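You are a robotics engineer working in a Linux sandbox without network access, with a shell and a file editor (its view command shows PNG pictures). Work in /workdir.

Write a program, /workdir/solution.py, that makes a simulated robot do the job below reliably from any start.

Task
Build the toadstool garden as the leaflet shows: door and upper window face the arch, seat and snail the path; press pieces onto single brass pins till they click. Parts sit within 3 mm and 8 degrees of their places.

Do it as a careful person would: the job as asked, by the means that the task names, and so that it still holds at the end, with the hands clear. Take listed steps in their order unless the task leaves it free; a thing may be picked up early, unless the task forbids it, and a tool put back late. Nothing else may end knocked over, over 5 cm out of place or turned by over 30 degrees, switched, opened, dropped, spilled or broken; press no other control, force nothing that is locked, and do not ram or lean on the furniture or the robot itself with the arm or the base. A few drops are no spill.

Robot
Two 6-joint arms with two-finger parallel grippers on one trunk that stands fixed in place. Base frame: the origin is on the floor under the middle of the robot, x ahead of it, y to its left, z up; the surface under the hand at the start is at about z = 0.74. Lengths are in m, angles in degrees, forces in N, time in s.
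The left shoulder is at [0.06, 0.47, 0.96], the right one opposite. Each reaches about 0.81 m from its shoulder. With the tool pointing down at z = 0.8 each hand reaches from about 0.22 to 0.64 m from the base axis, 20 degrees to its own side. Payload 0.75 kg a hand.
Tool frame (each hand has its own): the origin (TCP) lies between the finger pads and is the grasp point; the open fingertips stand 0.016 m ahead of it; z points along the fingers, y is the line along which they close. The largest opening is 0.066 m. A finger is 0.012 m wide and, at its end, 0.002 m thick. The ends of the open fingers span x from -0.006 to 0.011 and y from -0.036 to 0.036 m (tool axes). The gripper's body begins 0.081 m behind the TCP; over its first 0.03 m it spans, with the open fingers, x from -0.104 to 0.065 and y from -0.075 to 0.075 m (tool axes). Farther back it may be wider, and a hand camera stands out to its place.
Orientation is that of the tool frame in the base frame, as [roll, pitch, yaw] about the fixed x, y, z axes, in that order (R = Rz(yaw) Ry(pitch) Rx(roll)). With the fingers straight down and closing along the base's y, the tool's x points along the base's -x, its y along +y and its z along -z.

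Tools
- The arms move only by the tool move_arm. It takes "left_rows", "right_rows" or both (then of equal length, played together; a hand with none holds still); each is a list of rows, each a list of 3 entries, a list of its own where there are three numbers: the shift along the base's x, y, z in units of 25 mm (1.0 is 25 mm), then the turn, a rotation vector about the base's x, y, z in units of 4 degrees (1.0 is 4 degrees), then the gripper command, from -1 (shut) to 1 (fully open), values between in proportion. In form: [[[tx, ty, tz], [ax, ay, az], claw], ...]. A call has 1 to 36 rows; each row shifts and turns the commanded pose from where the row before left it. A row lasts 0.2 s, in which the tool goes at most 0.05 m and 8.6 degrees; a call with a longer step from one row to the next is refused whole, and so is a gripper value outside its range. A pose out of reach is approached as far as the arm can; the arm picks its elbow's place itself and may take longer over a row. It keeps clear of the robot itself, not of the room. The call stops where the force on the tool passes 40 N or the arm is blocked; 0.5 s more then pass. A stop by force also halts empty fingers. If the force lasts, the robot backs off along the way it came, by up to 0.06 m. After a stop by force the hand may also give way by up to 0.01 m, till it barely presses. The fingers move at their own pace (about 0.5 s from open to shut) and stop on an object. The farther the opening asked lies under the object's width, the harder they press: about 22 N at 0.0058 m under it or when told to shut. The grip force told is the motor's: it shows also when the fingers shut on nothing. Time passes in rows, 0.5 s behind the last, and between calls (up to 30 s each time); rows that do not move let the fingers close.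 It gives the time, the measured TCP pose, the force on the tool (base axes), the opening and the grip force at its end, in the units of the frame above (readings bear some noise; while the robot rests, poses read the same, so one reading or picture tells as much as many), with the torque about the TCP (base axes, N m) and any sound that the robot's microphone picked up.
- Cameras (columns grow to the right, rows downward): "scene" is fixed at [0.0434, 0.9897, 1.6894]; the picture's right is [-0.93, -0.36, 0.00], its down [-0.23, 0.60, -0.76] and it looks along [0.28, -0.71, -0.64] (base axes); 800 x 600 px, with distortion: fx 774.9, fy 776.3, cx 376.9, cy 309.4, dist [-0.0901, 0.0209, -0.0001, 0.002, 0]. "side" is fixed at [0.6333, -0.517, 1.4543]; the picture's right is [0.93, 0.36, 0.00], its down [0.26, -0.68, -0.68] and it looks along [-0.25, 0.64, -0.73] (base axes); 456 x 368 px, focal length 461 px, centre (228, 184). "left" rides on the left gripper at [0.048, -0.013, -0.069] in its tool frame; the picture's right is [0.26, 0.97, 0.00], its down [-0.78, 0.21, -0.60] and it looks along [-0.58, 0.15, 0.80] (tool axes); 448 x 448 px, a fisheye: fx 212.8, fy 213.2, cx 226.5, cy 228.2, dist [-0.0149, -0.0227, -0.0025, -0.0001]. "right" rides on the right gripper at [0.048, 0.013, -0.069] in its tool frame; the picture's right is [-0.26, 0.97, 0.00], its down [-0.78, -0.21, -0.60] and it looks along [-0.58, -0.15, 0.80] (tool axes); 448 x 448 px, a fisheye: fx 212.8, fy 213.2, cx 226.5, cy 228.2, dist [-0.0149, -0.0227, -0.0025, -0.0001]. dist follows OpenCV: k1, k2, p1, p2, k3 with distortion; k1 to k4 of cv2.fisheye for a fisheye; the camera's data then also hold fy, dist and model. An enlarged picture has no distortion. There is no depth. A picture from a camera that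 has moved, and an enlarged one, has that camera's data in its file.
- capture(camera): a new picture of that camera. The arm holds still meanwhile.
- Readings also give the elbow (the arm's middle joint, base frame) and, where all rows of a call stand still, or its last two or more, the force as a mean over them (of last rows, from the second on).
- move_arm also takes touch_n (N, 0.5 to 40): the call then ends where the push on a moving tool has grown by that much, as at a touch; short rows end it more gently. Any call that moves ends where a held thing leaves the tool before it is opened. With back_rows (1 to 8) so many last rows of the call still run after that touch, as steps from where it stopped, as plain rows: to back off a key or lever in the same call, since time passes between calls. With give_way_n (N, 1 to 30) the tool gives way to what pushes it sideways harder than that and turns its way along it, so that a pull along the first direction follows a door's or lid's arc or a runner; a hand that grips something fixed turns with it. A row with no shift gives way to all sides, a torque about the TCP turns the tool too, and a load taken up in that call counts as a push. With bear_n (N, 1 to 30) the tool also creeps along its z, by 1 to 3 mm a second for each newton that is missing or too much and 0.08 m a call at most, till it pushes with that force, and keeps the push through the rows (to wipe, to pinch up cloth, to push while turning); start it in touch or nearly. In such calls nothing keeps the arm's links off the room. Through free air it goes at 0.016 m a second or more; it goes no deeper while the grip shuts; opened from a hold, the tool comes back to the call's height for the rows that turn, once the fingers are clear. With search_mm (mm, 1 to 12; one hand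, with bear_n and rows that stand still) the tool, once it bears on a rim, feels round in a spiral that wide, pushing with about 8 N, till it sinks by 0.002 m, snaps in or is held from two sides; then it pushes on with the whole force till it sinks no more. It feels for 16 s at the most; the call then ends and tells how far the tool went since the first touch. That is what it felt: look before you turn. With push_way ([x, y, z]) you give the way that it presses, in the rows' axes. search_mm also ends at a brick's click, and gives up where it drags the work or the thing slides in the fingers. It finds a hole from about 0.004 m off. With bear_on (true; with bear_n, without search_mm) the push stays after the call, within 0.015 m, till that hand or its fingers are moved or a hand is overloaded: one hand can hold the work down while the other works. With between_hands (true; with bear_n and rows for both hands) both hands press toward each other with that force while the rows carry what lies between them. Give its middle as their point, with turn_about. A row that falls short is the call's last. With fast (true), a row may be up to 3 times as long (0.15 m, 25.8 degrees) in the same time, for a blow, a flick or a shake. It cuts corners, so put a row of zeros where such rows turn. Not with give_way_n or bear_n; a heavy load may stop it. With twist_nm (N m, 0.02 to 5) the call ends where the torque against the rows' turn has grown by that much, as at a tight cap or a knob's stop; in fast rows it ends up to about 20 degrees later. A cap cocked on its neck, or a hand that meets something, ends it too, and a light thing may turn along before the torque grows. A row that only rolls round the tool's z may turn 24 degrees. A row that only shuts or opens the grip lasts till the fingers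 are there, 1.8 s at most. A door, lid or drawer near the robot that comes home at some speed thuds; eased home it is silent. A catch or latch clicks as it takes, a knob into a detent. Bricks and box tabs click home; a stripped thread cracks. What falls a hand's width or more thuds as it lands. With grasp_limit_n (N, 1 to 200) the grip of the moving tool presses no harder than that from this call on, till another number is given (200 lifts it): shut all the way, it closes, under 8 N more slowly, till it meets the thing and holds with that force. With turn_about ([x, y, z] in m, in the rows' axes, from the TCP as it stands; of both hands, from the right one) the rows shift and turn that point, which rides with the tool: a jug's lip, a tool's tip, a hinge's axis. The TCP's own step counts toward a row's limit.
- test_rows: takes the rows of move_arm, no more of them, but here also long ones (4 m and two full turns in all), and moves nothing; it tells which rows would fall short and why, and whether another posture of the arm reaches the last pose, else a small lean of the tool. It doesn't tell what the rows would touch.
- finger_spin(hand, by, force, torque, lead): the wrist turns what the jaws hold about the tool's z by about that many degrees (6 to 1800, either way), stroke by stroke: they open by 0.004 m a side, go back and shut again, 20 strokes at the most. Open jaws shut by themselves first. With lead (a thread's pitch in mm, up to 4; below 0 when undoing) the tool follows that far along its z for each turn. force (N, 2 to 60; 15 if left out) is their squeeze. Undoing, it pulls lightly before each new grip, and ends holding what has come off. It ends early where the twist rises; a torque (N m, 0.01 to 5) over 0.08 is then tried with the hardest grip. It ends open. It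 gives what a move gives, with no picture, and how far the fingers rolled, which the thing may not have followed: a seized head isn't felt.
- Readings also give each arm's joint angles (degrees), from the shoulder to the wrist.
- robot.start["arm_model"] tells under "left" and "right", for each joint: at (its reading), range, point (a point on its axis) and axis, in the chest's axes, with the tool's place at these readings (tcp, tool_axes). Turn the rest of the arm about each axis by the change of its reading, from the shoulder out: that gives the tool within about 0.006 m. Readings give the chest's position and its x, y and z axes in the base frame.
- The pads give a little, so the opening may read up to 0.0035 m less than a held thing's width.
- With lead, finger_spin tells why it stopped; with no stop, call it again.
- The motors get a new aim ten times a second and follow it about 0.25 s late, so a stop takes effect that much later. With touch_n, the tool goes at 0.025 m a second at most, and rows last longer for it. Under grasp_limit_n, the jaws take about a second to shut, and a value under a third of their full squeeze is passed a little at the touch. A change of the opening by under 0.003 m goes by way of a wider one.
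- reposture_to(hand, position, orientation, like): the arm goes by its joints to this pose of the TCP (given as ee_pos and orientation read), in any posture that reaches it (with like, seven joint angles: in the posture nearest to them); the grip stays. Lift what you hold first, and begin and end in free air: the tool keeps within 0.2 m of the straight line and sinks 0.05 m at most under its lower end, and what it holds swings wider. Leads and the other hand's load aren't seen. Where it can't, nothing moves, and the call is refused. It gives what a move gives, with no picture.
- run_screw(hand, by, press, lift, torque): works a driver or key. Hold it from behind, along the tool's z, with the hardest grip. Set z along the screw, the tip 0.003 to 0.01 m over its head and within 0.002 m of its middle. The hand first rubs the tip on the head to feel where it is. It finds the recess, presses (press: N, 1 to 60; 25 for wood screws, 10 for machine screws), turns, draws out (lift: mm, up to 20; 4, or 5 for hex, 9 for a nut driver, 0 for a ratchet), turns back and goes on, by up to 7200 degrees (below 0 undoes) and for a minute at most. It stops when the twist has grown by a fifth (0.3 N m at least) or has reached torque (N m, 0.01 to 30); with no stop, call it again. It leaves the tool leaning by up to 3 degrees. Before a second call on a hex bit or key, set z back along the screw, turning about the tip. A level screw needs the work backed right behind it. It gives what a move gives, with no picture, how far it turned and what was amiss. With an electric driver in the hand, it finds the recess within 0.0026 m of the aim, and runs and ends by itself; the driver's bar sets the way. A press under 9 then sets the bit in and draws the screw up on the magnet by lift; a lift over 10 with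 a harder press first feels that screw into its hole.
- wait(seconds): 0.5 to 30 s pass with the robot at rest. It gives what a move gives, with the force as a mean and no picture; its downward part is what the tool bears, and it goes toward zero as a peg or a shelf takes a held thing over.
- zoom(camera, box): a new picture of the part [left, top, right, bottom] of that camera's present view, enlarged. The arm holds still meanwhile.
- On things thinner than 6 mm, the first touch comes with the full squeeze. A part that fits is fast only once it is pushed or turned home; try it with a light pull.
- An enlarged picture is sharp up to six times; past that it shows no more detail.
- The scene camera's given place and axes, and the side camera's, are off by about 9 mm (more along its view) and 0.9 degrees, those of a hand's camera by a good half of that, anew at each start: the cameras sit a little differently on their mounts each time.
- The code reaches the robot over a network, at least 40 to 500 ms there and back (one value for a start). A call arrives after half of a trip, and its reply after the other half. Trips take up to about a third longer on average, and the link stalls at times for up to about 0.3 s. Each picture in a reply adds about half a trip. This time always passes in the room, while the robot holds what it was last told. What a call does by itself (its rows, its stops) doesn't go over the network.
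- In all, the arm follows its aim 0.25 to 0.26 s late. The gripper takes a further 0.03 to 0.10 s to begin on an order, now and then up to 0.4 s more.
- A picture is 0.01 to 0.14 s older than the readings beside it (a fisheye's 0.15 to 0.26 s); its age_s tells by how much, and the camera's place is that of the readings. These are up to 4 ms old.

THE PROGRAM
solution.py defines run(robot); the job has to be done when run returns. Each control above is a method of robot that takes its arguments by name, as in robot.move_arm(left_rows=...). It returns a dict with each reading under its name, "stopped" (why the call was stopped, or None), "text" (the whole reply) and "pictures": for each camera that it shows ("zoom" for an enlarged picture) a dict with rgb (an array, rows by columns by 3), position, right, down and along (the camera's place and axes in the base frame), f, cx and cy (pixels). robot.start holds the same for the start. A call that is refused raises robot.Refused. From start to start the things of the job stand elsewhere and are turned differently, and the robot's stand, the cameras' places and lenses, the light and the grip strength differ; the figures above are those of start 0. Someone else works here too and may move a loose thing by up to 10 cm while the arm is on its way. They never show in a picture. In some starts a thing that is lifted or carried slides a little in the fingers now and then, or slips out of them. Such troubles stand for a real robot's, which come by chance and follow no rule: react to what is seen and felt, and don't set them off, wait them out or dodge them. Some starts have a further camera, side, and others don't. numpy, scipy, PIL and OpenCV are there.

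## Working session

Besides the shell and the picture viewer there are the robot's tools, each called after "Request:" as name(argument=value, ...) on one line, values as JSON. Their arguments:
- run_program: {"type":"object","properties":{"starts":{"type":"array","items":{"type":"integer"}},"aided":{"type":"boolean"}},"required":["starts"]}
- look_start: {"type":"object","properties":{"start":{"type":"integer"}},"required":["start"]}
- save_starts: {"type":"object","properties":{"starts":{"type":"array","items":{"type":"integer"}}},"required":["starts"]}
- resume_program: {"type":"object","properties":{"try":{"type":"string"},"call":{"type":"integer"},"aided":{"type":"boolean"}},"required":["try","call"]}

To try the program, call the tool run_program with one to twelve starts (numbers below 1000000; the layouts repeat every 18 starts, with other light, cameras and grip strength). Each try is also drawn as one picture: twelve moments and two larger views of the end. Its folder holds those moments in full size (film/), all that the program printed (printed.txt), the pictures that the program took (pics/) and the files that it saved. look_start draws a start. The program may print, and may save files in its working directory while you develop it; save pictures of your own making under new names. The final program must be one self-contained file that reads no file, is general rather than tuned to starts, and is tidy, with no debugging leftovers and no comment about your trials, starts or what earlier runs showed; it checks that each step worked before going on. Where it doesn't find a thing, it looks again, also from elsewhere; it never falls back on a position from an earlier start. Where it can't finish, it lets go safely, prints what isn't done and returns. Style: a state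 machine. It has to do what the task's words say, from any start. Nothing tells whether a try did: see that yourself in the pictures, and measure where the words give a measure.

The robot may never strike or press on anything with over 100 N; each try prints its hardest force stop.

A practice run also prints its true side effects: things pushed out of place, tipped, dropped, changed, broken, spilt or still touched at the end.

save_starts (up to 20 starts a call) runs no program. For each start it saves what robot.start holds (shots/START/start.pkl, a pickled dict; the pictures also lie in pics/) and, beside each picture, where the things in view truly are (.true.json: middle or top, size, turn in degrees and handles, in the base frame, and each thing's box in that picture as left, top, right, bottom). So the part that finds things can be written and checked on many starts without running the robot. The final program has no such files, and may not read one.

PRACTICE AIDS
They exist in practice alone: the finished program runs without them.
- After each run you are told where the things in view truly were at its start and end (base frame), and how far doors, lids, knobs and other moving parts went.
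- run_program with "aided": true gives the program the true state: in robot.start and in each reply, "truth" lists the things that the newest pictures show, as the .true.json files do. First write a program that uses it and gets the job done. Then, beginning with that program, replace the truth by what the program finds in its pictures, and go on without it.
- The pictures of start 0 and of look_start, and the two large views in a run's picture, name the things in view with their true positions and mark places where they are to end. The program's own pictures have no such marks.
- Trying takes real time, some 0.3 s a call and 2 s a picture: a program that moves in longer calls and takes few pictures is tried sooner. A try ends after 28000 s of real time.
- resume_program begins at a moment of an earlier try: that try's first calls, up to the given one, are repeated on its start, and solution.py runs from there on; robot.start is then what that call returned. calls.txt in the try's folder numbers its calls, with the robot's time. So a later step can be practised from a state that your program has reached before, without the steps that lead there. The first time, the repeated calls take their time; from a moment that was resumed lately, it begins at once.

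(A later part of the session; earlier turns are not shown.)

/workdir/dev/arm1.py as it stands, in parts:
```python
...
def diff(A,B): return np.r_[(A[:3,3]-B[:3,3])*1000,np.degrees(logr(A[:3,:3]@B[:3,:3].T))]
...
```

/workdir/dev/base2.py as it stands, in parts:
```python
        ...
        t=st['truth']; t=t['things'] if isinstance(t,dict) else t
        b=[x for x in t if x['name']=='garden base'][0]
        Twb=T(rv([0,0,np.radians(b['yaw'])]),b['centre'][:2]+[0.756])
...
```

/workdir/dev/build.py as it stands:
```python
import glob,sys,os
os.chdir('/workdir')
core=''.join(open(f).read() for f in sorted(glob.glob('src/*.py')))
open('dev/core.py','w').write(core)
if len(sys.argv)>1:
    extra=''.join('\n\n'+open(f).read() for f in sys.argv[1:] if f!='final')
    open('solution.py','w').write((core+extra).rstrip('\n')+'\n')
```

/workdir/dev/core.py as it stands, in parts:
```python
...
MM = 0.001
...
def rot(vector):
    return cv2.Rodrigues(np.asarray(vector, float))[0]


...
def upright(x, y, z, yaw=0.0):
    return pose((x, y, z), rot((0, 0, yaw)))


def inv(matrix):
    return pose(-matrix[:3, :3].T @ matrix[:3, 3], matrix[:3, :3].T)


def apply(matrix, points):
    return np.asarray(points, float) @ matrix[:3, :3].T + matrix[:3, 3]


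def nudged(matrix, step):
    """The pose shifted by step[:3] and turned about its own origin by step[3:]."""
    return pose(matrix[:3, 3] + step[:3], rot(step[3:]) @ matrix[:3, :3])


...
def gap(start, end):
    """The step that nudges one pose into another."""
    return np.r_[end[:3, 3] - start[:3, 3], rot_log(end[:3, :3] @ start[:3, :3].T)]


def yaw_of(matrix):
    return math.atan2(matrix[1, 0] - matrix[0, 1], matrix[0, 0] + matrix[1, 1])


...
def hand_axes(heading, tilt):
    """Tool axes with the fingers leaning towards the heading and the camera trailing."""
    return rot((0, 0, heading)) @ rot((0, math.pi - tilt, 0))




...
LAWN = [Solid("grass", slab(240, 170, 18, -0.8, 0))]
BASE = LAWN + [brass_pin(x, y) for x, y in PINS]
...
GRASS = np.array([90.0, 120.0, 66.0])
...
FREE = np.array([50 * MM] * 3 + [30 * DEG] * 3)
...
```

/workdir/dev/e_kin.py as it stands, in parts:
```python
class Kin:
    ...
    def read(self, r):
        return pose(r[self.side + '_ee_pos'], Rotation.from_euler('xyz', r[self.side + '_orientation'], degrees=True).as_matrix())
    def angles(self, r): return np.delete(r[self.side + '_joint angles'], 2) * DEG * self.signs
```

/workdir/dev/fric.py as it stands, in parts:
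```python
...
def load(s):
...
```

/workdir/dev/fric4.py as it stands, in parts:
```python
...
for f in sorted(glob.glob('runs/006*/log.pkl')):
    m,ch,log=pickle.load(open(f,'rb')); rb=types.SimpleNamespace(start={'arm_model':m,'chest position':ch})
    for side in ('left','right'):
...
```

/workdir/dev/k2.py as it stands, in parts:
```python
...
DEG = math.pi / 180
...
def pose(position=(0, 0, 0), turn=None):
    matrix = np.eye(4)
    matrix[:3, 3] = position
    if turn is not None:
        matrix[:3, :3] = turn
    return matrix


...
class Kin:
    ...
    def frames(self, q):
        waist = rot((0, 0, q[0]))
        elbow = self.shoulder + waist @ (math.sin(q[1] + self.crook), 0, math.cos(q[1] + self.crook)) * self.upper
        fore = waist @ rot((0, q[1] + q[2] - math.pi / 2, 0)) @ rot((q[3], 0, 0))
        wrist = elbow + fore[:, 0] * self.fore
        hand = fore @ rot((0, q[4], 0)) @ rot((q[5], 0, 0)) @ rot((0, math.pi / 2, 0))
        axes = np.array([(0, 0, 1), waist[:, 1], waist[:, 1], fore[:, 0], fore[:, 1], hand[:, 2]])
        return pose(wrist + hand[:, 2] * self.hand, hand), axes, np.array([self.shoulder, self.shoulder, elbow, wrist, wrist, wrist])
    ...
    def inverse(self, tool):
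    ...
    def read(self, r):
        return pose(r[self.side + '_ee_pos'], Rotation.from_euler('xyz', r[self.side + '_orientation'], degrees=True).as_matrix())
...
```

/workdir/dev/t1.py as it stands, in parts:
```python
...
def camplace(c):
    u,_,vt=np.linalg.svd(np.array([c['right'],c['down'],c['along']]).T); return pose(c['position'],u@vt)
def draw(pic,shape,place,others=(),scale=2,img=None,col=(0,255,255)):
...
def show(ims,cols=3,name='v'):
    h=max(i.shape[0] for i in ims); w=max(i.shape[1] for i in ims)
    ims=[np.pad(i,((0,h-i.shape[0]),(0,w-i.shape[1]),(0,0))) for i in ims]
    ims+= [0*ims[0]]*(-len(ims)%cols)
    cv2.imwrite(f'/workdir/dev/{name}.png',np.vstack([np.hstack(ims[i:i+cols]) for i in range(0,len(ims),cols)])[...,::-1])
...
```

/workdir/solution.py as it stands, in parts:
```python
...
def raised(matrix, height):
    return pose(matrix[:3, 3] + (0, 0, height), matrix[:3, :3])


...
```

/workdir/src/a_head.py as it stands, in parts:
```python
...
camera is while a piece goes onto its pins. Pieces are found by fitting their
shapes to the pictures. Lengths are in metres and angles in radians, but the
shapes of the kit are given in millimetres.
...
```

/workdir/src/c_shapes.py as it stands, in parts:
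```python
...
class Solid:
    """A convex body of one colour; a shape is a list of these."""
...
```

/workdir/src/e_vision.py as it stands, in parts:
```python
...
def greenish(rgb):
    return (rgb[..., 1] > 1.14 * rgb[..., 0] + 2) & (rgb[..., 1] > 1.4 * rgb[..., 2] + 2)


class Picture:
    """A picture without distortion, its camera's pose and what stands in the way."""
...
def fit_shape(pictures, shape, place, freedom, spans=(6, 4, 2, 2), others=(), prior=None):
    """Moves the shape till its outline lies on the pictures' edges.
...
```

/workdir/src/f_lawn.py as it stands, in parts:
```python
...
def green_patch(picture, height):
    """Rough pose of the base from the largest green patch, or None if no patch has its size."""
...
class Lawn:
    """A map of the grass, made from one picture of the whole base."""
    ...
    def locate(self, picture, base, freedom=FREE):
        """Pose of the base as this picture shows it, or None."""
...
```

```bash
cd /workdir && cat > dev/fric5.py <<'E'
import sys; sys.path.insert(0,'dev')
from k2 import *
import types
np.set_printoptions(precision=2,suppress=True,linewidth=170)
for s,side in((0,'left'),(10,'right')):
    st,log=pickle.load(open(f'runs/004_start{s}/log.pkl','rb'))
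    K=Kin(types.SimpleNamespace(start=st),side); R=[]
    for l in log:
        if l[0]!='pose': continue
        q=K.inverse(K.read(l[2])); c=K.inverse(pose(l[3],l[4]))
        if c is None: continue
        T,ax,pt=K.frames(q); lev=-np.cross(ax,T[:3,3]-0.12*T[:3,2]-pt)[:,2]
        R.append((q,c,lev))
    q,c,lev=map(np.array,zip(*R)); d=np.tanh(np.diff(q,axis=0)/0.01); lag=(c-q)[1:]/DEG; lev=lev[1:]
    for j in range(6):
        A=np.c_[lev[:,j],d[:,j],d[:,j]*abs(lev[:,j])] if j in(1,2) else np.c_[lev[:,j],d[:,j]]
        x=np.linalg.lstsq(A,lag[:,j],rcond=1e-6)[0]; print(side,j,x,'res',(A@x-lag[:,j]).std().round(2),'lev',lev[:,j].min().round(2),lev[:,j].max().round(2))
E
python dev/fric5.py; cat runs/007_start18/out.txt | cut -c1-130 | sed -n '1,47p'
```

```text
left 0 [0.   0.08] res 0.25 lev 0.0 0.0
left 1 [-0.   -1.11  3.68] res 0.53 lev 0.44 0.53
left 2 [-2.54  2.38 -7.05] res 0.92 lev 0.26 0.3
left 3 [132.09   0.57] res 0.57 lev -0.02 0.01
left 4 [-40.17   0.11] res 1.17 lev 0.0 0.02
left 5 [-0.   -0.05] res 0.46 lev -0.0 0.0
right 0 [0.   0.18] res 0.31 lev -0.0 -0.0
right 1 [-0.99 -1.66  4.96] res 0.21 lev 0.42 0.57
right 2 [-2.44  0.66 -0.18] res 0.41 lev 0.26 0.3
right 3 [-79.97  -0.6 ] res 1.01 lev -0.01 0.01
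right 4 [14.45  0.09] res 0.59 lev 0.0 0.02
right 5 [0.   0.06] res 0.96 lev -0.0 0.0
zero [-0.   0.7  0.8  0.1  0.5 -0.1] [-0.01  0.72  0.76  0.04  0.32 -0.13] F [-9.9, 3.5, 1.3] [0.01, 0.01, 0.06]
zero [-0.   0.7  0.7  0.1  0.5 -0.1] [-0.01  0.76  0.67  0.04  0.36 -0.12] F [-9.2, 3.4, 1.0] [0.02, 0.02, 0.03]
zero [-0.   0.8  0.7  0.1  0.5 -0.1] [-0.    0.78  0.63  0.04  0.38 -0.12] F [-8.8, 3.1, 1.1] [0.02, 0.05, 0.09]
zero [-0.   0.8  0.7  0.1  0.5 -0.1] [-0.01  0.82  0.57  0.04  0.41 -0.13] F [-8.7, 2.7, 0.6] [0.03, 0.06, 0.1]
zero [-0.   0.8  0.6  0.1  0.5 -0.1] [-0.02  0.74  0.7   0.05  0.26 -0.14] F [-7.9, 3.7, 1.2] [0.02, 0.02, 0.05]
zero [-0.   0.8  0.6  0.1  0.5 -0.1] [-0.02  0.74  0.7   0.05  0.26 -0.14] F [-7.6, 2.3, 1.5] [0.06, 0.04, 0.07]
wait [-0.   0.8  0.6  0.1  0.5 -0.1] [-0.02  0.77  0.64  0.05  0.29 -0.15] F [-6.9, 3.0, 1.7] [0.04, 0.02, 0.05]
wait [-0.   0.8  0.6  0.1  0.5 -0.1] [-0.02  0.79  0.6   0.05  0.31 -0.14] F [-6.9, 3.2, 0.9] [0.02, -0.01, 0.03]
wait [-0.   0.8  0.6  0.   0.4 -0.1] [-0.02  0.82  0.55  0.04  0.33 -0.14] F [-6.0, 2.6, 0.6] [0.05, 0.01, 0.06]
waist [-0.   0.9  0.5  0.   0.5 -0. ] [-0.1   0.84  0.51  0.    0.35 -0.  ] F [-7.8, 3.6, 0.4] [0.01, -0.07, 0.01]
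waist [-0.   0.9  0.6  0.   0.3  0.1] [-0.18  0.82  0.59 -0.05  0.19  0.14] F [4.3, -2.5, 0.3] [0.07, 0.05, 0.09]
waist [-0.   0.9  0.6 -0.1  0.3  0.2] [-0.25  0.83  0.61 -0.06  0.16  0.18] F [-1.2, -0.3, 0.9] [0.07, 0.04, 0.0]
waist [ 0.2  0.9  0.8 -0.2  0.1  0.2] [-0.24  0.83  0.79 -0.15 -0.02  0.15] F [4.9, -2.8, 0.8] [0.07, 0.09, -0.01]
waist [ 0.4  0.9  0.8 -0.2  0.1  0.2] [-0.12  0.87  0.77 -0.28  0.06  0.24] F [-3.0, -0.1, 0.9] [0.01, -0.05, 0.05]
waist [ 0.5  0.9  0.8 -0.2  0.1  0.3] [-0.1   0.87  0.77 -0.16  0.06  0.19] F [-2.2, -0.1, 0.2] [-0.03, 0.08, 0.0]
waist [ 0.5  0.9  0.8  0.  -0.   0.2] [-0.18  0.88  0.78 -0.05 -0.05  0.15] F [0.9, 0.2, 0.8] [0.01, 0.13, -0.04]
waist [ 0.5  0.9  0.8  0.  -0.   0.2] [-0.26  0.91  0.7  -0.05 -0.01  0.17] F [-4.0, 2.0, 0.3] [0.0, 0.06, -0.02]
wrist [ 0.5  0.9  0.8  0.  -0.   0.2] [-0.25  0.83  0.89 -0.06 -0.32  0.18] F [-3.4, 0.7, 0.3] [0.01, 0.0, -0.02]
wrist [ 0.5  0.9  0.9  0.  -0.2  0.2] [-0.24  0.91  0.82 -0.06 -0.43  0.19] F [5.5, -2.4, 1.5] [0.03, 0.16, -0.05]
wrist [0.6 0.9 0.9 0.  0.6 0.1] [-0.27  0.87  0.93 -0.01  0.11  0.04] F [-8.1, 3.4, 0.2] [-0.08, -0.12, -0.05]
wrist [0.6 0.9 0.8 0.  0.6 0.1] [-0.26  0.89  0.88 -0.01  0.03  0.04] F [-6.2, 1.9, 0.4] [-0.03, -0.02, -0.06]
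wrist [0.6 0.9 0.8 0.  0.6 0.1] [-0.25  0.9   0.85 -0.02 -0.05  0.06] F [-5.6, 2.0, 0.3] [-0.02, 0.0, -0.07]
wrist [0.6 0.9 0.8 0.  0.5 0.1] [-0.25  0.89  0.86 -0.02 -0.25  0.06] F [0.4, -0.7, 1.7] [0.03, 0.16, -0.06]
wrist [0.6 0.9 0.8 0.  0.4 0.1] [-0.22  0.92  0.81 -0.03 -0.43  0.09] F [3.8, -1.5, 1.2] [0.05, 0.14, -0.02]
wrist [0.6 0.9 0.6 0.  1.1 0.1] [-0.23  0.91  0.61 -0.03  0.17  0.08] F [-10.5, 4.6, 0.1] [-0.08, -0.06, -0.06]
wrist [0.6 0.9 0.6 0.  1.1 0.1] [-0.24  0.94  0.57  0.01  0.09 -0.04] F [1.2, -0.5, 0.6] [0.05, 0.09, -0.06]
wrist [0.6 0.9 0.6 0.  1.  0.1] [-0.23  0.93  0.6   0.01 -0.13 -0.03] F [1.9, -1.8, 0.5] [0.01, 0.12, -0.03]
wait [0.6 1.  0.6 0.  1.  0.1] [-0.22  0.93  0.62  0.01 -0.15 -0.02] F [1.4, -1.2, 1.3] [0.05, 0.1, -0.04]
wait [0.6 1.  0.6 0.  1.  0.1] [-0.2   0.9   0.71  0.   -0.22 -0.  ] F [2.2, -0.6, 2.1] [0.06, 0.12, -0.05]
wait [0.6 1.  0.6 0.  1.  0.1] [-0.19  0.98  0.58 -0.   -0.06  0.01] F [1.4, -1.1, 1.9] [0.05, 0.07, -0.06]
wrist3 [0.6 1.  0.7 0.  1.  0.1] [-0.16  0.92  0.69 -0.02 -0.2   0.05] F [5.0, -1.1, 1.0] [0.07, 0.07, -0.04]
wrist3 [0.6 1.  0.7 0.  1.  0.1] [-0.15  0.92  0.71 -0.02 -0.33  0.06] F [3.5, -1.3, 1.6] [0.05, 0.11, -0.08]
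wrist3 [0.7 1.  0.5 0.  1.7 0.1] [-0.14  0.87  0.66 -0.02  0.17  0.07] F [-8.0, 3.2, 0.1] [0.01, -0.11, 0.04]
wrist3 [0.7 1.  0.5 0.  1.7 0.1] [-0.12  0.89  0.64 -0.03  0.07  0.09] F [-2.7, 1.2, 0.0] [0.02, -0.03, 0.08]
wrist3 [0.7 1.  0.5 0.  1.7 0.1] [-0.13  0.86  0.71  0.01 -0.07 -0.03] F [1.8, -0.8, 0.7] [0.02, 0.06, 0.04]
wrist3 [0.7 1.  0.5 0.  1.7 0.1] [-0.13  0.87  0.71  0.01 -0.18 -0.03] F [0.7, -1.2, 0.1] [0.03, 0.07, 0.01]
wrist3 [0.7 1.  0.5 0.  1.6 0.1] [-0.12  0.92  0.62  0.01 -0.14 -0.02] F [1.2, -0.7, 0.3] [0.08, 0.05, -0.01]
wrist3 [0.7 1.  0.4 0.  2.5 0.1] [-0.13  1.04  0.36  0.01  0.61 -0.03] F [-9.2, 2.7, 0.3] [0.03, -0.13, 0.08]
wrist3 [0.7 1.  0.4 0.  2.5 0.1] [-0.11  1.07  0.28  0.    0.55 -0.01] F [-2.7, 1.7, 0.1] [0.03, 0.0, 0.08]
wrist3 [0.7 1.  0.4 0.  2.3 0.1] [-0.1   1.01  0.41  0.    0.18 -0.  ] F [3.7, -1.8, 0.6] [0.07, 0.13, 0.07]
shoul [0.7 1.  0.8 0.  1.8 0.1] [-0.08  0.78  0.96 -0.01 -0.39  0.02] F [4.4, -2.2, 0.9] [0.05, 0.1, 0.06]
shoul [0.7 1.  0.8 0.  2.2 0.1] [-0.1   0.76  0.73 -0.    0.11  0.01] F [-11.2, 3.9, 0.8] [-0.03, -0.06, 0.04]
shoul [0.7 1.1 0.7 0.  2.3 0.1] [-0.1   0.61  0.71 -0.    0.23  0.  ] F [-10.5, 4.1, 1.0] [-0.02, -0.1, 0.05]
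shoul [0.7 1.4 0.5 0.  2.3 0.1] [-0.1   0.77  0.52 -0.    0.21  0.01] F [-11.6, 4.6, 2.0] [0.02, 0.01, 0.03]
shoul [0.7 1.4 0.7 0.  1.9 0.1] [-0.07  0.58  0.71 -0.01 -0.24  0.04] F [0.9, 0.2, 1.0] [0.05, 0.0, 0.01]
shoul [ 0.7  1.4  0.6 -0.1  2.2  0.1] [-0.08  0.43  0.74 -0.01  0.04  0.03] F [-2.0, 0.9, 2.5] [0.08, 0.12, 0.04]
shoul [ 0.7  1.4  0.7 -0.1  2.   0.1] [-0.07  0.24  0.87 -0.01 -0.26  0.03] F [1.2, -0.5, 2.0] [0.02, 0.05, -0.02]
```

```bash
cd /workdir && cat > src/g_arm.py <<'E'
# ---------------------------------------------------------------- the arms

JOINT_LOW = np.array([-120, -60, 2, -100, 8, -168]) * DEG
JOINT_HIGH = np.array([120, 68, 150, 100, 122, 168]) * DEG
LONGEST_REACH = 0.59
JOINT_PLAY = np.array([0.26, 0.85, 0.45, 0.15, 0.15, 0.25]) * DEG
DROOP_PER_METRE = np.array([0, 2.3, 2.4, 0, 0, 0]) * DEG
FULL_OPENING = 66 * MM


def hand_shape(opening):
    return []


class Arm:
    """One arm with its camera. Poses are true poses; offsets and mount turn readings into them."""

    def __init__(self, robot, side):
        self.robot, self.side = robot, side
        self.sign = 1 if side == "left" else -1
        model = robot.start["arm_model"][side]
        points = np.array(model["point"])
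        upper = points[3] - points[1]
        self.shoulder = points[1] + robot.start["chest position"]
        self.upper, self.fore = norm(upper), norm(points[5] - points[3])
        self.hand = norm(model["tcp"] - points[5])
        self.crook = math.atan2(norm(upper[:2]), upper[2]) - model["at"][1] * DEG
        self.offsets = np.zeros(6)
        self.take(robot.start)
        self.lens = robot.start["pictures"][side]
        axes = np.array([self.lens[name] for name in ("right", "down", "along")]).T
        self.mount = inv(self.read_pose) @ pose(self.lens["position"], Rotation.from_matrix(axes).as_matrix())
        self.gain = np.ones(3)
        self.aim = self.read_pose
        self.senses = np.zeros(6)
        self.claw = 1.0

    # ---- kinematics

    def frames(self, joints):
        """The tool's pose, and each joint's axis and a point on it."""
        waist = rot((0, 0, joints[0]))
        slope = joints[1] + self.crook
        elbow = self.shoulder + waist @ (math.sin(slope), 0, math.cos(slope)) * self.upper
        fore = waist @ rot((0, joints[1] + joints[2] - math.pi / 2, 0)) @ rot((joints[3], 0, 0))
        wrist = elbow + fore[:, 0] * self.fore
        hand = fore @ rot((0, joints[4], 0)) @ rot((joints[5], 0, 0)) @ rot((0, math.pi / 2, 0))
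        axes = np.array([(0, 0, 1), waist[:, 1], waist[:, 1], fore[:, 0], fore[:, 1], hand[:, 2]])
        points = np.array([self.shoulder, self.shoulder, elbow, wrist, wrist, wrist])
        return pose(wrist + hand[:, 2] * self.hand, hand), axes, points

    def forward(self, joints):
        return self.frames(joints)[0]

    def inverse(self, tool):
        x, y, z = tool[:3, 3] - tool[:3, 2] * self.hand - self.shoulder
        out = math.hypot(x, y)
        cosine = min((out ** 2 + z ** 2 - self.upper ** 2 - self.fore ** 2) / (2 * self.upper * self.fore), 1)
        bend = math.acos(cosine)
        waist, elbow = math.atan2(y, x), bend + self.crook
        shoulder = math.atan2(out, z) - math.atan2(self.fore * math.sin(bend), self.upper + self.fore * cosine) - self.crook
        fore = rot((0, 0, waist)) @ rot((0, shoulder + elbow - math.pi / 2, 0))
        wrist = fore.T @ tool[:3, :3] @ rot((0, -math.pi / 2, 0))
        return np.array([waist, shoulder, elbow, math.atan2(wrist[1, 0], -wrist[2, 0]),
                         math.acos(np.clip(wrist[0, 0], -1, 1)), math.atan2(wrist[0, 1], wrist[0, 2])])

    def stretch(self, tool):
        return norm(tool[:3, 3] - tool[:3, 2] * self.hand - self.shoulder)

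    def reaches(self, tool):
        if self.stretch(tool) > LONGEST_REACH:
            return False
        joints = self.inverse(tool)
        return bool(((joints > JOINT_LOW) & (joints < JOINT_HIGH)).all())

    def bearing(self, point):
        return math.atan2(point[1] - self.shoulder[1], point[0] - self.shoulder[0])

    def take(self, reply):
        self.reply = reply
        turn = Rotation.from_euler("xyz", reply[self.side + "_orientation"], degrees=True).as_matrix()
        self.read_pose = pose(reply[self.side + "_ee_pos"], turn)
        self.opening = reply[self.side + "_opening"]
        told = np.delete(reply[self.side + "_joint angles"], 2) * DEG * np.where([1, 0, 0, 1, 0, 1], -self.sign, 1)
        self.read_joints = told + np.clip(self.inverse(self.read_pose) - told, -0.05 * DEG, 0.05 * DEG)

    @property
    def joints(self):
        return self.read_joints + self.offsets

    @property
    def tool(self):
        return self.forward(self.joints)

    # ---- motion

    def command_for(self, joints, senses):
        """The pose to command so that the joints, moving in these senses, stop at these angles."""
        tool, axes, points = self.frames(joints)
        levers = -np.cross(axes, tool[:3, 3] - 0.12 * tool[:3, 2] - points)[:, 2]
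        return self.forward(joints - self.offsets - DROOP_PER_METRE * levers + JOINT_PLAY * senses)

    def play(self, commands, **options):
        """Runs through commanded poses; returns why the arm was stopped, if it was."""
        rows = []
        for command in commands:
            step = gap(self.aim, command)
            count = int(max(norm(step[:3]) / 0.048, norm(step[3:]) / (8.4 * DEG))) + 1
            step /= count
            rows += [[(step[:3] / 0.025).tolist(), (step[3:] / (4 * DEG)).tolist(), float(self.claw)]] * count
            self.aim = command
        for first in range(0, len(rows), 36):
            self.take(self.robot.move_arm(**{self.side + "_rows": rows[first:first + 36]}, **options))
            if self.reply["stopped"]:
                self.aim = self.read_pose
                return self.reply["stopped"]
        return None

    def follow(self, path, **options):
        """Moves through joint angles, taking up each joint's play where it turns round."""
        commands, before = [], self.joints
        for joints in path:
            self.senses = np.clip(self.senses + (joints - before) / (0.15 * DEG), -1, 1)
            commands.append(self.command_for(joints, self.senses))
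            before = joints
        return self.play(commands, **options)

    def line(self, start, end, stride):
        step = gap(start, end)
        count = int(max(norm(step[:3]), 0.25 * norm(step[3:])) / stride) + 1
        return [self.inverse(nudged(start, step * k / count)) for k in range(1, count + 1)]

    def swing(self, start, end):
        count = int(np.max(np.abs(end - start) / (np.array([4, 4, 6, 8, 8, 8]) * DEG))) + 1
        return list(np.linspace(start, end, count + 1)[1:])

    def reposture(self, tool):
        """Goes to a pose in free air, and so makes the commanded pose known again."""
        self.senses = np.zeros(6)
        self.aim = self.command_for(self.inverse(tool), self.senses)
        self.take(self.robot.reposture_to(
            hand=self.side, position=self.aim[:3, 3].tolist(),
            orientation=Rotation.from_matrix(self.aim[:3, :3]).as_euler("xyz", degrees=True).tolist()))

    # ---- camera

    def snap(self, point, half_angle):
        """An enlarged picture about the direction of a point."""
        camera = self.tool @ self.mount
        x, y, z = apply(inv(camera), point)
        off = math.hypot(x, y) + 1e-9
        middle = np.array([x, y]) / off * min(math.atan2(off, z), 62 * DEG - 1.2 * half_angle) * self.lens["f"]
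        middle += self.lens["cx"], self.lens["cy"]
        half = half_angle * self.lens["f"]
        reply = self.robot.zoom(camera=self.side, box=np.r_[middle - half, middle + half].round().astype(int).tolist())
        if self.side + "_ee_pos" in reply:
            self.take(reply)
        hand = [Solid("black", apply(inv(self.mount), points * MM) / MM) for points in hand_shape(self.opening)]
        return Picture(reply["pictures"]["zoom"], self.tool @ self.mount, self.gain, hand)

    def viewpoint(self, point, distance, heading, slant, dip=14 * DEG):
        """The tool pose that shows a point from this distance and direction, dip above the picture's middle."""
        camera = hand_axes(heading, slant + dip) @ rot((0, 0, math.pi / 2))
        sight = hand_axes(heading, slant)[:, 2]
        return pose(point - distance * sight, camera) @ inv(self.mount)


def calibrate(sightings, base):
    """Fits joint offsets and camera mounts to (arm, joint readings, camera pose on the base) triples."""
    arms = list(dict.fromkeys(arm for arm, _, _ in sightings))
    spread = np.r_[[50 * MM] * 3, 20 * DEG, np.tile([2 * DEG] * 6 + [4 * MM] * 3 + [0.4 * DEG] * 3, len(arms))]
    noise = np.array([0.3 * MM] * 3 + [0.08 * DEG] * 3)

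    def unpack(values):
        values = values * spread
        place = upright(*(base[:3, 3] + values[:3]), yaw_of(base) + values[3])
        return place, {arm: (own[:6], nudged(arm.mount, own[6:])) for arm, own in zip(arms, values[4:].reshape(-1, 12))}

    def misses(values):
        place, found = unpack(values)
        return np.concatenate([gap(arm.forward(joints + found[arm][0]) @ found[arm][1], place @ camera) / noise
                               for arm, joints, camera in sightings] + [values])

    values = least_squares(misses, np.zeros(len(spread))).x
    solution = least_squares(misses, values, loss="soft_l1", f_scale=2)
    place, found = unpack(solution.x)
    for arm in arms:
        arm.offsets, arm.mount = found[arm]
    return place, np.sqrt(np.mean(solution.fun ** 2))


E
python dev/build.py; python - <<'E'
import sys; sys.path.insert(0,'/workdir/dev')
from t1 import *
import types
st,log=pickle.load(open('/workdir/runs/004_start0/log.pkl','rb'))
for side in('left','right'):
    A=Arm(types.SimpleNamespace(start=st),side)
    print(A.mount[:3]*[1,1,1,1000],(A.inverse(A.read_pose)-A.read_joints)/DEG,A.shoulder,A.upper,A.fore,A.hand,A.crook/DEG)
    P=np.array([0.48,0.05,0.758])
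    for d,sl,dh,dip in[(0.3,20,0,14),(0.3,30,0,14),(0.2,20,0,14),(0.3,20,0,25),(0.2,40,40,25)]:
        T=A.viewpoint(P,d,A.bearing(P)+dh*DEG,sl*DEG,dip*DEG); c=apply(inv(T@A.mount),P)
        print(T[:3,3],T[:3,2],round(A.stretch(T),3),A.reaches(T),c,A.inverse(T)/DEG)
print(log[7][2].keys())
E
```

```text
[[  0.26  -0.78  -0.58  46.91]
 [  0.97   0.2    0.15 -12.49]
 [ -0.    -0.6    0.8  -68.46]] [ 0.    0.01 -0.05  0.    0.   -0.02] [0.06 0.47 0.96] 0.305849276605324 0.2999772324693992 0.19974230898835627 11.218569301994963
[0.44 0.09 0.97] [-0.03  0.03 -1.  ] 0.585 True [-0.   -0.07  0.29] [-44.98  42.8   41.61  -0.02  98.27  14.83]
[0.41 0.12 0.96] [ 0.09 -0.09 -0.99] 0.514 True [ 0.   -0.07  0.29] [-44.98  24.87  75.27  -0.03  72.53  14.84]
[0.46 0.07 0.88] [-0.03  0.03 -1.  ] 0.592 False [-0.   -0.05  0.19] [-44.98  55.23  36.16  -0.02  91.29  14.83]
[0.45 0.08 0.98] [ 0.1  -0.1  -0.99] 0.564 True [ 0.   -0.13  0.27] [-44.98  34.92  54.12  -0.03  82.64  14.83]
[0.43 0.05 0.87] [ 0.47 -0.04 -0.88] 0.498 True [ 0.   -0.08  0.18] [-56.19  34.05  80.65  28.68  50.34 -52.01]
[[ -0.26  -0.78  -0.58  47.67]
 [  0.97  -0.21  -0.15  12.76]
 [ -0.    -0.6    0.8  -68.94]] [-0.02  0.    0.    0.   -0.    0.  ] [ 0.06 -0.47  0.96] 0.3058760206358125 0.3000248489708811 0.19974170821338244 11.219050253988392
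[0.44 0.01 0.97] [-0.03 -0.04 -1.  ] 0.655 False [ 0.   -0.07  0.29] [ 51.06  60.24  11.22  -0.03 111.2  -14.89]
[ 0.42 -0.02  0.96] [ 0.08  0.1  -0.99] 0.584 True [ 0.   -0.07  0.29] [ 51.06  44.04  42.21  -0.03  86.41 -14.88]
[0.47 0.03 0.87] [-0.03 -0.04 -1.  ] 0.665 False [ 0.   -0.05  0.19] [ 51.06  68.88  11.22  -0.03 102.56 -14.88]
[0.45 0.02 0.98] [ 0.09  0.11 -0.99] 0.634 False [ 0.   -0.13  0.27] [ 51.06  58.8   11.22  -0.03 101.64 -14.88]
[ 0.48 -0.    0.87] [-0.01  0.47 -0.88] 0.571 True [ 0.   -0.08  0.18] [ 41.4   50.34  50.38  24.12  62.23 -72.68]
dict_keys(['stopped', 'text', 'clock', 'left_ee_pos', 'left_orientation', 'left_ft_force', 'left_ft_torque', 'left_opening', 'left_grip_force', 'left_joint angles', 'left_elbow', 'right_ee_pos', 'right_orientation', 'right_ft_force', 'right_ft_torque', 'right_opening', 'right_grip_force', 'right_joint angles', 'right_elbow', "left joints allow a turn about the tool's z of", 'chest position', 'chest axes', 'truth'])
```

```bash
cd /workdir && cat > dev/x_survey.py <<'E'
import pickle, time
def dump(name, obj): pickle.dump(obj, open(name, 'wb'))
class Rec:
    def __init__(s, robot): s._r = robot; s.start = robot.start; s.Refused = robot.Refused; s.log = []; s.last = None
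    def __getattr__(s, name):
        def call(**kw):
            r = getattr(s._r, name)(**kw); s.last = r
            s.log.append((name, kw, {k: v for k, v in r.items() if k not in ('pictures', 'truth')})); return r
        return call
def camplace(c): return pose(c['position'], Rotation.from_matrix(np.array([c['right'], c['down'], c['along']]).T).as_matrix())
def travel(arm, tool):
    start, end = arm.joints, arm.inverse(tool)
    floor = min(arm.tool[2, 3], tool[2, 3]) - 0.01
    path = arm.swing(start, end)
    path = [arm.inverse(raised(arm.forward(q), max(0, floor - arm.forward(q)[2, 3]))) for q in path]
    stop = arm.follow(path + [end])
    if stop: print('stop', stop)
def park(arm):
    return arm.forward(np.array([-arm.sign * 5, -5, 95, 0, 85, 0]) * DEG)
def view(arm, point, distance, turn=0, slant=15, dip=14, roll=0):
    for s in range(slant, 70, 3):
        T = arm.viewpoint(point, distance, arm.bearing(point) + turn * DEG, s * DEG, dip * DEG) @ upright(0, 0, 0, roll * DEG)
        if arm.reaches(T): return T, s
    return None, 99
def setup(robot, shots):
    arms = [Arm(robot, s) for s in ('left', 'right')]
    def snap(arm, point, half, tag):
        p = arm.snap(point, half * DEG)
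        shots.append(dict(tag=tag, side=arm.side, data=robot.last['pictures']['zoom'], q=arm.read_joints, opening=arm.opening, aim=arm.aim, senses=arm.senses)); return p
    for a in arms: a.reposture(park(a))
    c = robot.start['pictures']['scene']
    t = robot.start['truth']; t = t['things'] if isinstance(t, dict) else t
    b = [x for x in t if x['name'] == 'garden base'][0]
    P = np.array(b['centre'][:2] + [0.758])
    order = sorted(arms, key=lambda a: norm(P - a.shoulder)); lawn = None; sight = []
    for a in order:
        travel(a, view(a, P, 0.30, dip=20)[0]); p = snap(a, P, 27, 'whole')
        a.gain = GRASS / np.median(p.rgb[greenish(p.rgb)], 0); p.rgb *= a.gain.astype(np.float32)
        if lawn is None:
            base = green_patch(p, 0.758)
            f = fit_shape([p], LAWN, base, FREE, (24, 12, 6, 3))
            f = max((fit_shape([p], BASE, f.place @ upright(0, 0, 0, k), FREE, (4, 3, 2, 2)) for k in (0, math.pi)), key=lambda x: x.support)
            print('ref', f.support); lawn = Lawn(p, f.place); base = upright(*f.place[:3, 3], yaw_of(f.place))
        seen = lawn.locate(p, base); sight.append((a, a.read_joints, inv(seen) @ p.place)); shots[-1]['cam'] = sight[-1][2]
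        toward = (a.shoulder - P) * (1, 1, 0); toward /= norm(toward); across = np.cross((0, 0, 1), toward)
        for u, v, d, turn, slant, dip, roll in [(0, .05, .2, 45, 30, 10, 0), (0, .05, .2, 0, 50, 14, 0), (0.04, 0, .19, -45, 40, 20, 0), (0, -.05, .22, -70, 25, 5, 0), (0.04, 0, .19, 0, 15, 14, 25), (-.04, 0, .2, 0, 30, 25, -30), (0.03, 0, .22, 80, 25, 10, 0)]:
            Q = P + u * toward + v * across
            T, s = view(a, Q, d, turn, slant, dip, roll)
            if T is None or T[2, 3] < 0.83: print('skip', a.side, turn); continue
            travel(a, T); p = snap(a, Q, 22, 'cal'); s2 = lawn.locate(p, seen)
            if s2 is None: print('nolawn'); continue
            sight.append((a, a.read_joints, inv(s2) @ p.place)); shots[-1]['cam'] = sight[-1][2]
        travel(a, raised(a.tool, 0.08)); travel(a, park(a))
    base, rms = calibrate(sight, base)
    print('cal', round(rms, 2), len(sight), base[:3, 3].round(4), round(yaw_of(base) / DEG, 1), b['centre'], b['yaw'])
    return arms, base, lawn, snap, t
def run(robot):
    robot = Rec(robot); shots = []; t0 = time.process_time()
    arms, base, lawn, snap, t = setup(robot, shots)
    for a in arms:
        for x, y in [(.33, .27), (.33, .09), (.33, -.07), (.5, -.07), (.5, .09), (.66, .08), (.65, .27), (.5, .27)]:
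            Q = np.array([x, y * a.sign, 0.75]); T, s = view(a, Q, 0.3, slant=21, dip=20)
            if T is None: print('skip', Q); continue
            travel(a, T); snap(a, Q, 27, 'survey')
        travel(a, park(a))
    dump('data.pkl', dict(start=robot.start, shots=shots, base=base, arms={a.side: (a.offsets, a.mount, a.gain) for a in arms}, log=robot.log, truth=t))
    print('cpu', time.process_time() - t0)
E
python dev/build.py dev/x_survey.py && python - <<'E'
import sys; sys.path.insert(0,'/workdir')
import solution as S,pickle,types,numpy as np
st=pickle.load(open('/workdir/shots/0/start.pkl','rb'))
a=S.Arm(types.SimpleNamespace(start=st),'left'); print(S.park(a).round(2))
for x, y in [(.33, .27), (.33, .09), (.33, -.07), (.5, -.07), (.5, .09), (.66, .08), (.65, .27), (.5, .27)]:
    T,s=S.view(a,np.array([x,y,.75]),0.3,slant=21,dip=20); print(s,T[:3,3].round(2))
E
```

```text
[[-0.99  0.09  0.09  0.41]
 [ 0.09  1.   -0.01  0.44]
 [-0.09  0.   -1.    1.06]
 [ 0.    0.    0.    1.  ]]
21 [0.29 0.3  0.97]
21 [0.3  0.13 0.97]
21 [ 0.31 -0.02  0.97]
33 [0.44 0.01 0.95]
21 [0.46 0.13 0.97]
36 [0.57 0.14 0.94]
24 [0.59 0.29 0.96]
21 [0.45 0.29 0.97]
```

Request:
run_program(starts=[0,1], aided=true)

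```text
start 0: the program ran to its end; ended at 102 s after 66 calls; force stops 0; side effects: none; picture: runs/008_start0/film.png
truly, at the start (base frame, m): garden base middle [0.483, 0.11, 0.753], turned -89.0 degrees; picket fence middle [0.615, 0.215, 0.755], turned -56.0 degrees; picket fence middle [0.584, -0.132, 0.755], turned 158.0 degrees; picket fence middle [0.453, -0.077, 0.755], turned 178.0 degrees; picket fence middle [0.448, -0.121, 0.755], turned -8.0 degrees; rose arch middle [0.514, -0.063, 0.768], turned -60.0 degrees; blue garden seat middle [0.572, -0.052, 0.755], turned 84.0 degrees; orange snail middle [0.338, 0.153, 0.756], turned 91.0 degrees; battery tea light middle [0.309, 0.095, 0.757], turned -41.0 degrees; lower cottage storey middle [0.397, 0.291, 0.763], turned 96.0 degrees; upper cottage storey middle [0.486, 0.342, 0.767], turned -116.0 degrees; red cottage roof middle [0.608, 0.333, 0.771], turned 93.0 degrees; stone well middle [0.646, -0.138, 0.75], turned -21.0 degrees; tiny yellow toadstool middle [0.359, 0.001, 0.758], turned -83.0 degrees; tiny purple toadstool middle [0.3, -0.093, 0.758], turned -153.0 degrees; tiny orange toadstool middle [0.309, 0.033, 0.758], turned 163.0 degrees
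truly, at the end (base frame, m): garden base middle [0.483, 0.11, 0.753], turned -89.0 degrees; picket fence middle [0.615, 0.215, 0.755], turned -56.0 degrees; picket fence middle [0.584, -0.132, 0.755], turned 158.0 degrees; picket fence middle [0.453, -0.077, 0.755], turned 178.0 degrees; picket fence middle [0.448, -0.121, 0.755], turned -8.0 degrees; rose arch middle [0.514, -0.063, 0.768], turned -60.0 degrees; blue garden seat middle [0.572, -0.052, 0.755], turned 84.0 degrees; orange snail middle [0.338, 0.153, 0.756], turned 91.0 degrees; battery tea light middle [0.309, 0.095, 0.757], turned -41.0 degrees; lower cottage storey middle [0.397, 0.291, 0.763], turned 96.0 degrees; upper cottage storey middle [0.486, 0.342, 0.767], turned -116.0 degrees; red cottage roof middle [0.608, 0.333, 0.771], turned 93.0 degrees; stone well middle [0.646, -0.138, 0.75], turned -21.0 degrees; tiny yellow toadstool middle [0.359, 0.001, 0.758], turned -83.0 degrees; tiny purple toadstool middle [0.3, -0.093, 0.758], turned -153.0 degrees; tiny orange toadstool middle [0.309, 0.033, 0.758], turned 163.0 degrees
ref 0.8890411
skip right 45
skip right -70
skip right 80
cal 1.03 13 [0.4876 0.1107 0.7561] -89.6 [0.483, 0.11, 0.753] -89.0
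cpu 14.163964409

start 1: the program ran to its end; ended at 116 s after 68 calls; force stops 0; side effects: none; picture: runs/008_start1/film.png
truly, at the start (base frame, m): garden base middle [0.482, 0.062, 0.753], turned -90.0 degrees; picket fence middle [0.612, -0.186, 0.755], turned 32.0 degrees; picket fence middle [0.368, -0.159, 0.755], turned 65.0 degrees; picket fence middle [0.321, 0.099, 0.755], turned 147.0 degrees; picket fence middle [0.491, -0.184, 0.755], turned -113.0 degrees; rose arch middle [0.522, -0.113, 0.768], turned -78.0 degrees; blue garden seat middle [0.636, -0.059, 0.755], turned 136.0 degrees; orange snail middle [0.626, -0.006, 0.756], turned 87.0 degrees; battery tea light middle [0.282, 0.33, 0.757], turned 86.0 degrees; lower cottage storey middle [0.351, 0.264, 0.763], turned 9.0 degrees; upper cottage storey middle [0.468, 0.259, 0.767], turned -89.0 degrees; red cottage roof middle [0.595, 0.271, 0.771], turned -101.0 degrees; stone well middle [0.294, -0.187, 0.75], turned 145.0 degrees; tiny yellow toadstool middle [0.423, -0.139, 0.758], turned -74.0 degrees; tiny purple toadstool middle [0.337, -0.013, 0.758], turned 152.0 degrees; tiny orange toadstool middle [0.36, -0.084, 0.758], turned -124.0 degrees
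truly, at the end (base frame, m): garden base middle [0.482, 0.062, 0.753], turned -90.0 degrees; picket fence middle [0.612, -0.186, 0.755], turned 32.0 degrees; picket fence middle [0.368, -0.159, 0.755], turned 65.0 degrees; picket fence middle [0.321, 0.099, 0.755], turned 147.0 degrees; picket fence middle [0.491, -0.184, 0.755], turned -113.0 degrees; rose arch middle [0.522, -0.113, 0.768], turned -78.0 degrees; blue garden seat middle [0.636, -0.059, 0.755], turned 136.0 degrees; orange snail middle [0.626, -0.006, 0.756], turned 87.0 degrees; battery tea light middle [0.282, 0.33, 0.757], turned 86.0 degrees; lower cottage storey middle [0.351, 0.264, 0.763], turned 9.0 degrees; upper cottage storey middle [0.468, 0.259, 0.767], turned -89.0 degrees; red cottage roof middle [0.595, 0.271, 0.771], turned -101.0 degrees; stone well middle [0.294, -0.187, 0.75], turned 145.0 degrees; tiny yellow toadstool middle [0.423, -0.139, 0.758], turned -74.0 degrees; tiny purple toadstool middle [0.337, -0.013, 0.758], turned 152.0 degrees; tiny orange toadstool middle [0.36, -0.084, 0.758], turned -124.0 degrees
ref 0.81114316
skip right -70
skip right 80
cal 0.88 14 [0.4841 0.0588 0.759 ] -90.2 [0.482, 0.062, 0.753] -90.0
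cpu 11.814950956
```

```bash
cd /workdir && python - <<'E'
import sys; sys.path.insert(0,'/workdir/dev')
from t1 import *
D=pickle.load(open('runs/008_start1/data.pkl','rb'))
show([s['data']['rgb'] for s in D['shots'] if s['tag']=='survey'],4)
for s in (0,1):
  D=pickle.load(open(f'runs/008_start{s}/data.pkl','rb'))
  for k,v in D['arms'].items(): print(k,v[0]/DEG,v[1][:3,3]*1000,v[2])
E
```

```text
left [ 0.69 -0.08  0.48 -1.51 -1.53 -1.26] [ 48.52 -15.44 -65.73] [0.98 0.98 1.  ]
right [-1.96 -0.04 -0.13  4.78  0.59  2.18] [ 52.62  16.38 -75.47] [0.96 0.93 0.94]
left [ 0.27 -0.04 -0.37 -1.83 -0.61  5.67] [ 49.46 -17.95 -72.42] [0.86 0.92 0.98]
right [-0.2  -0.04 -0.06 -0.67  0.56  2.06] [ 49.89  14.62 -63.55] [1.02 1.01 1.04]
```

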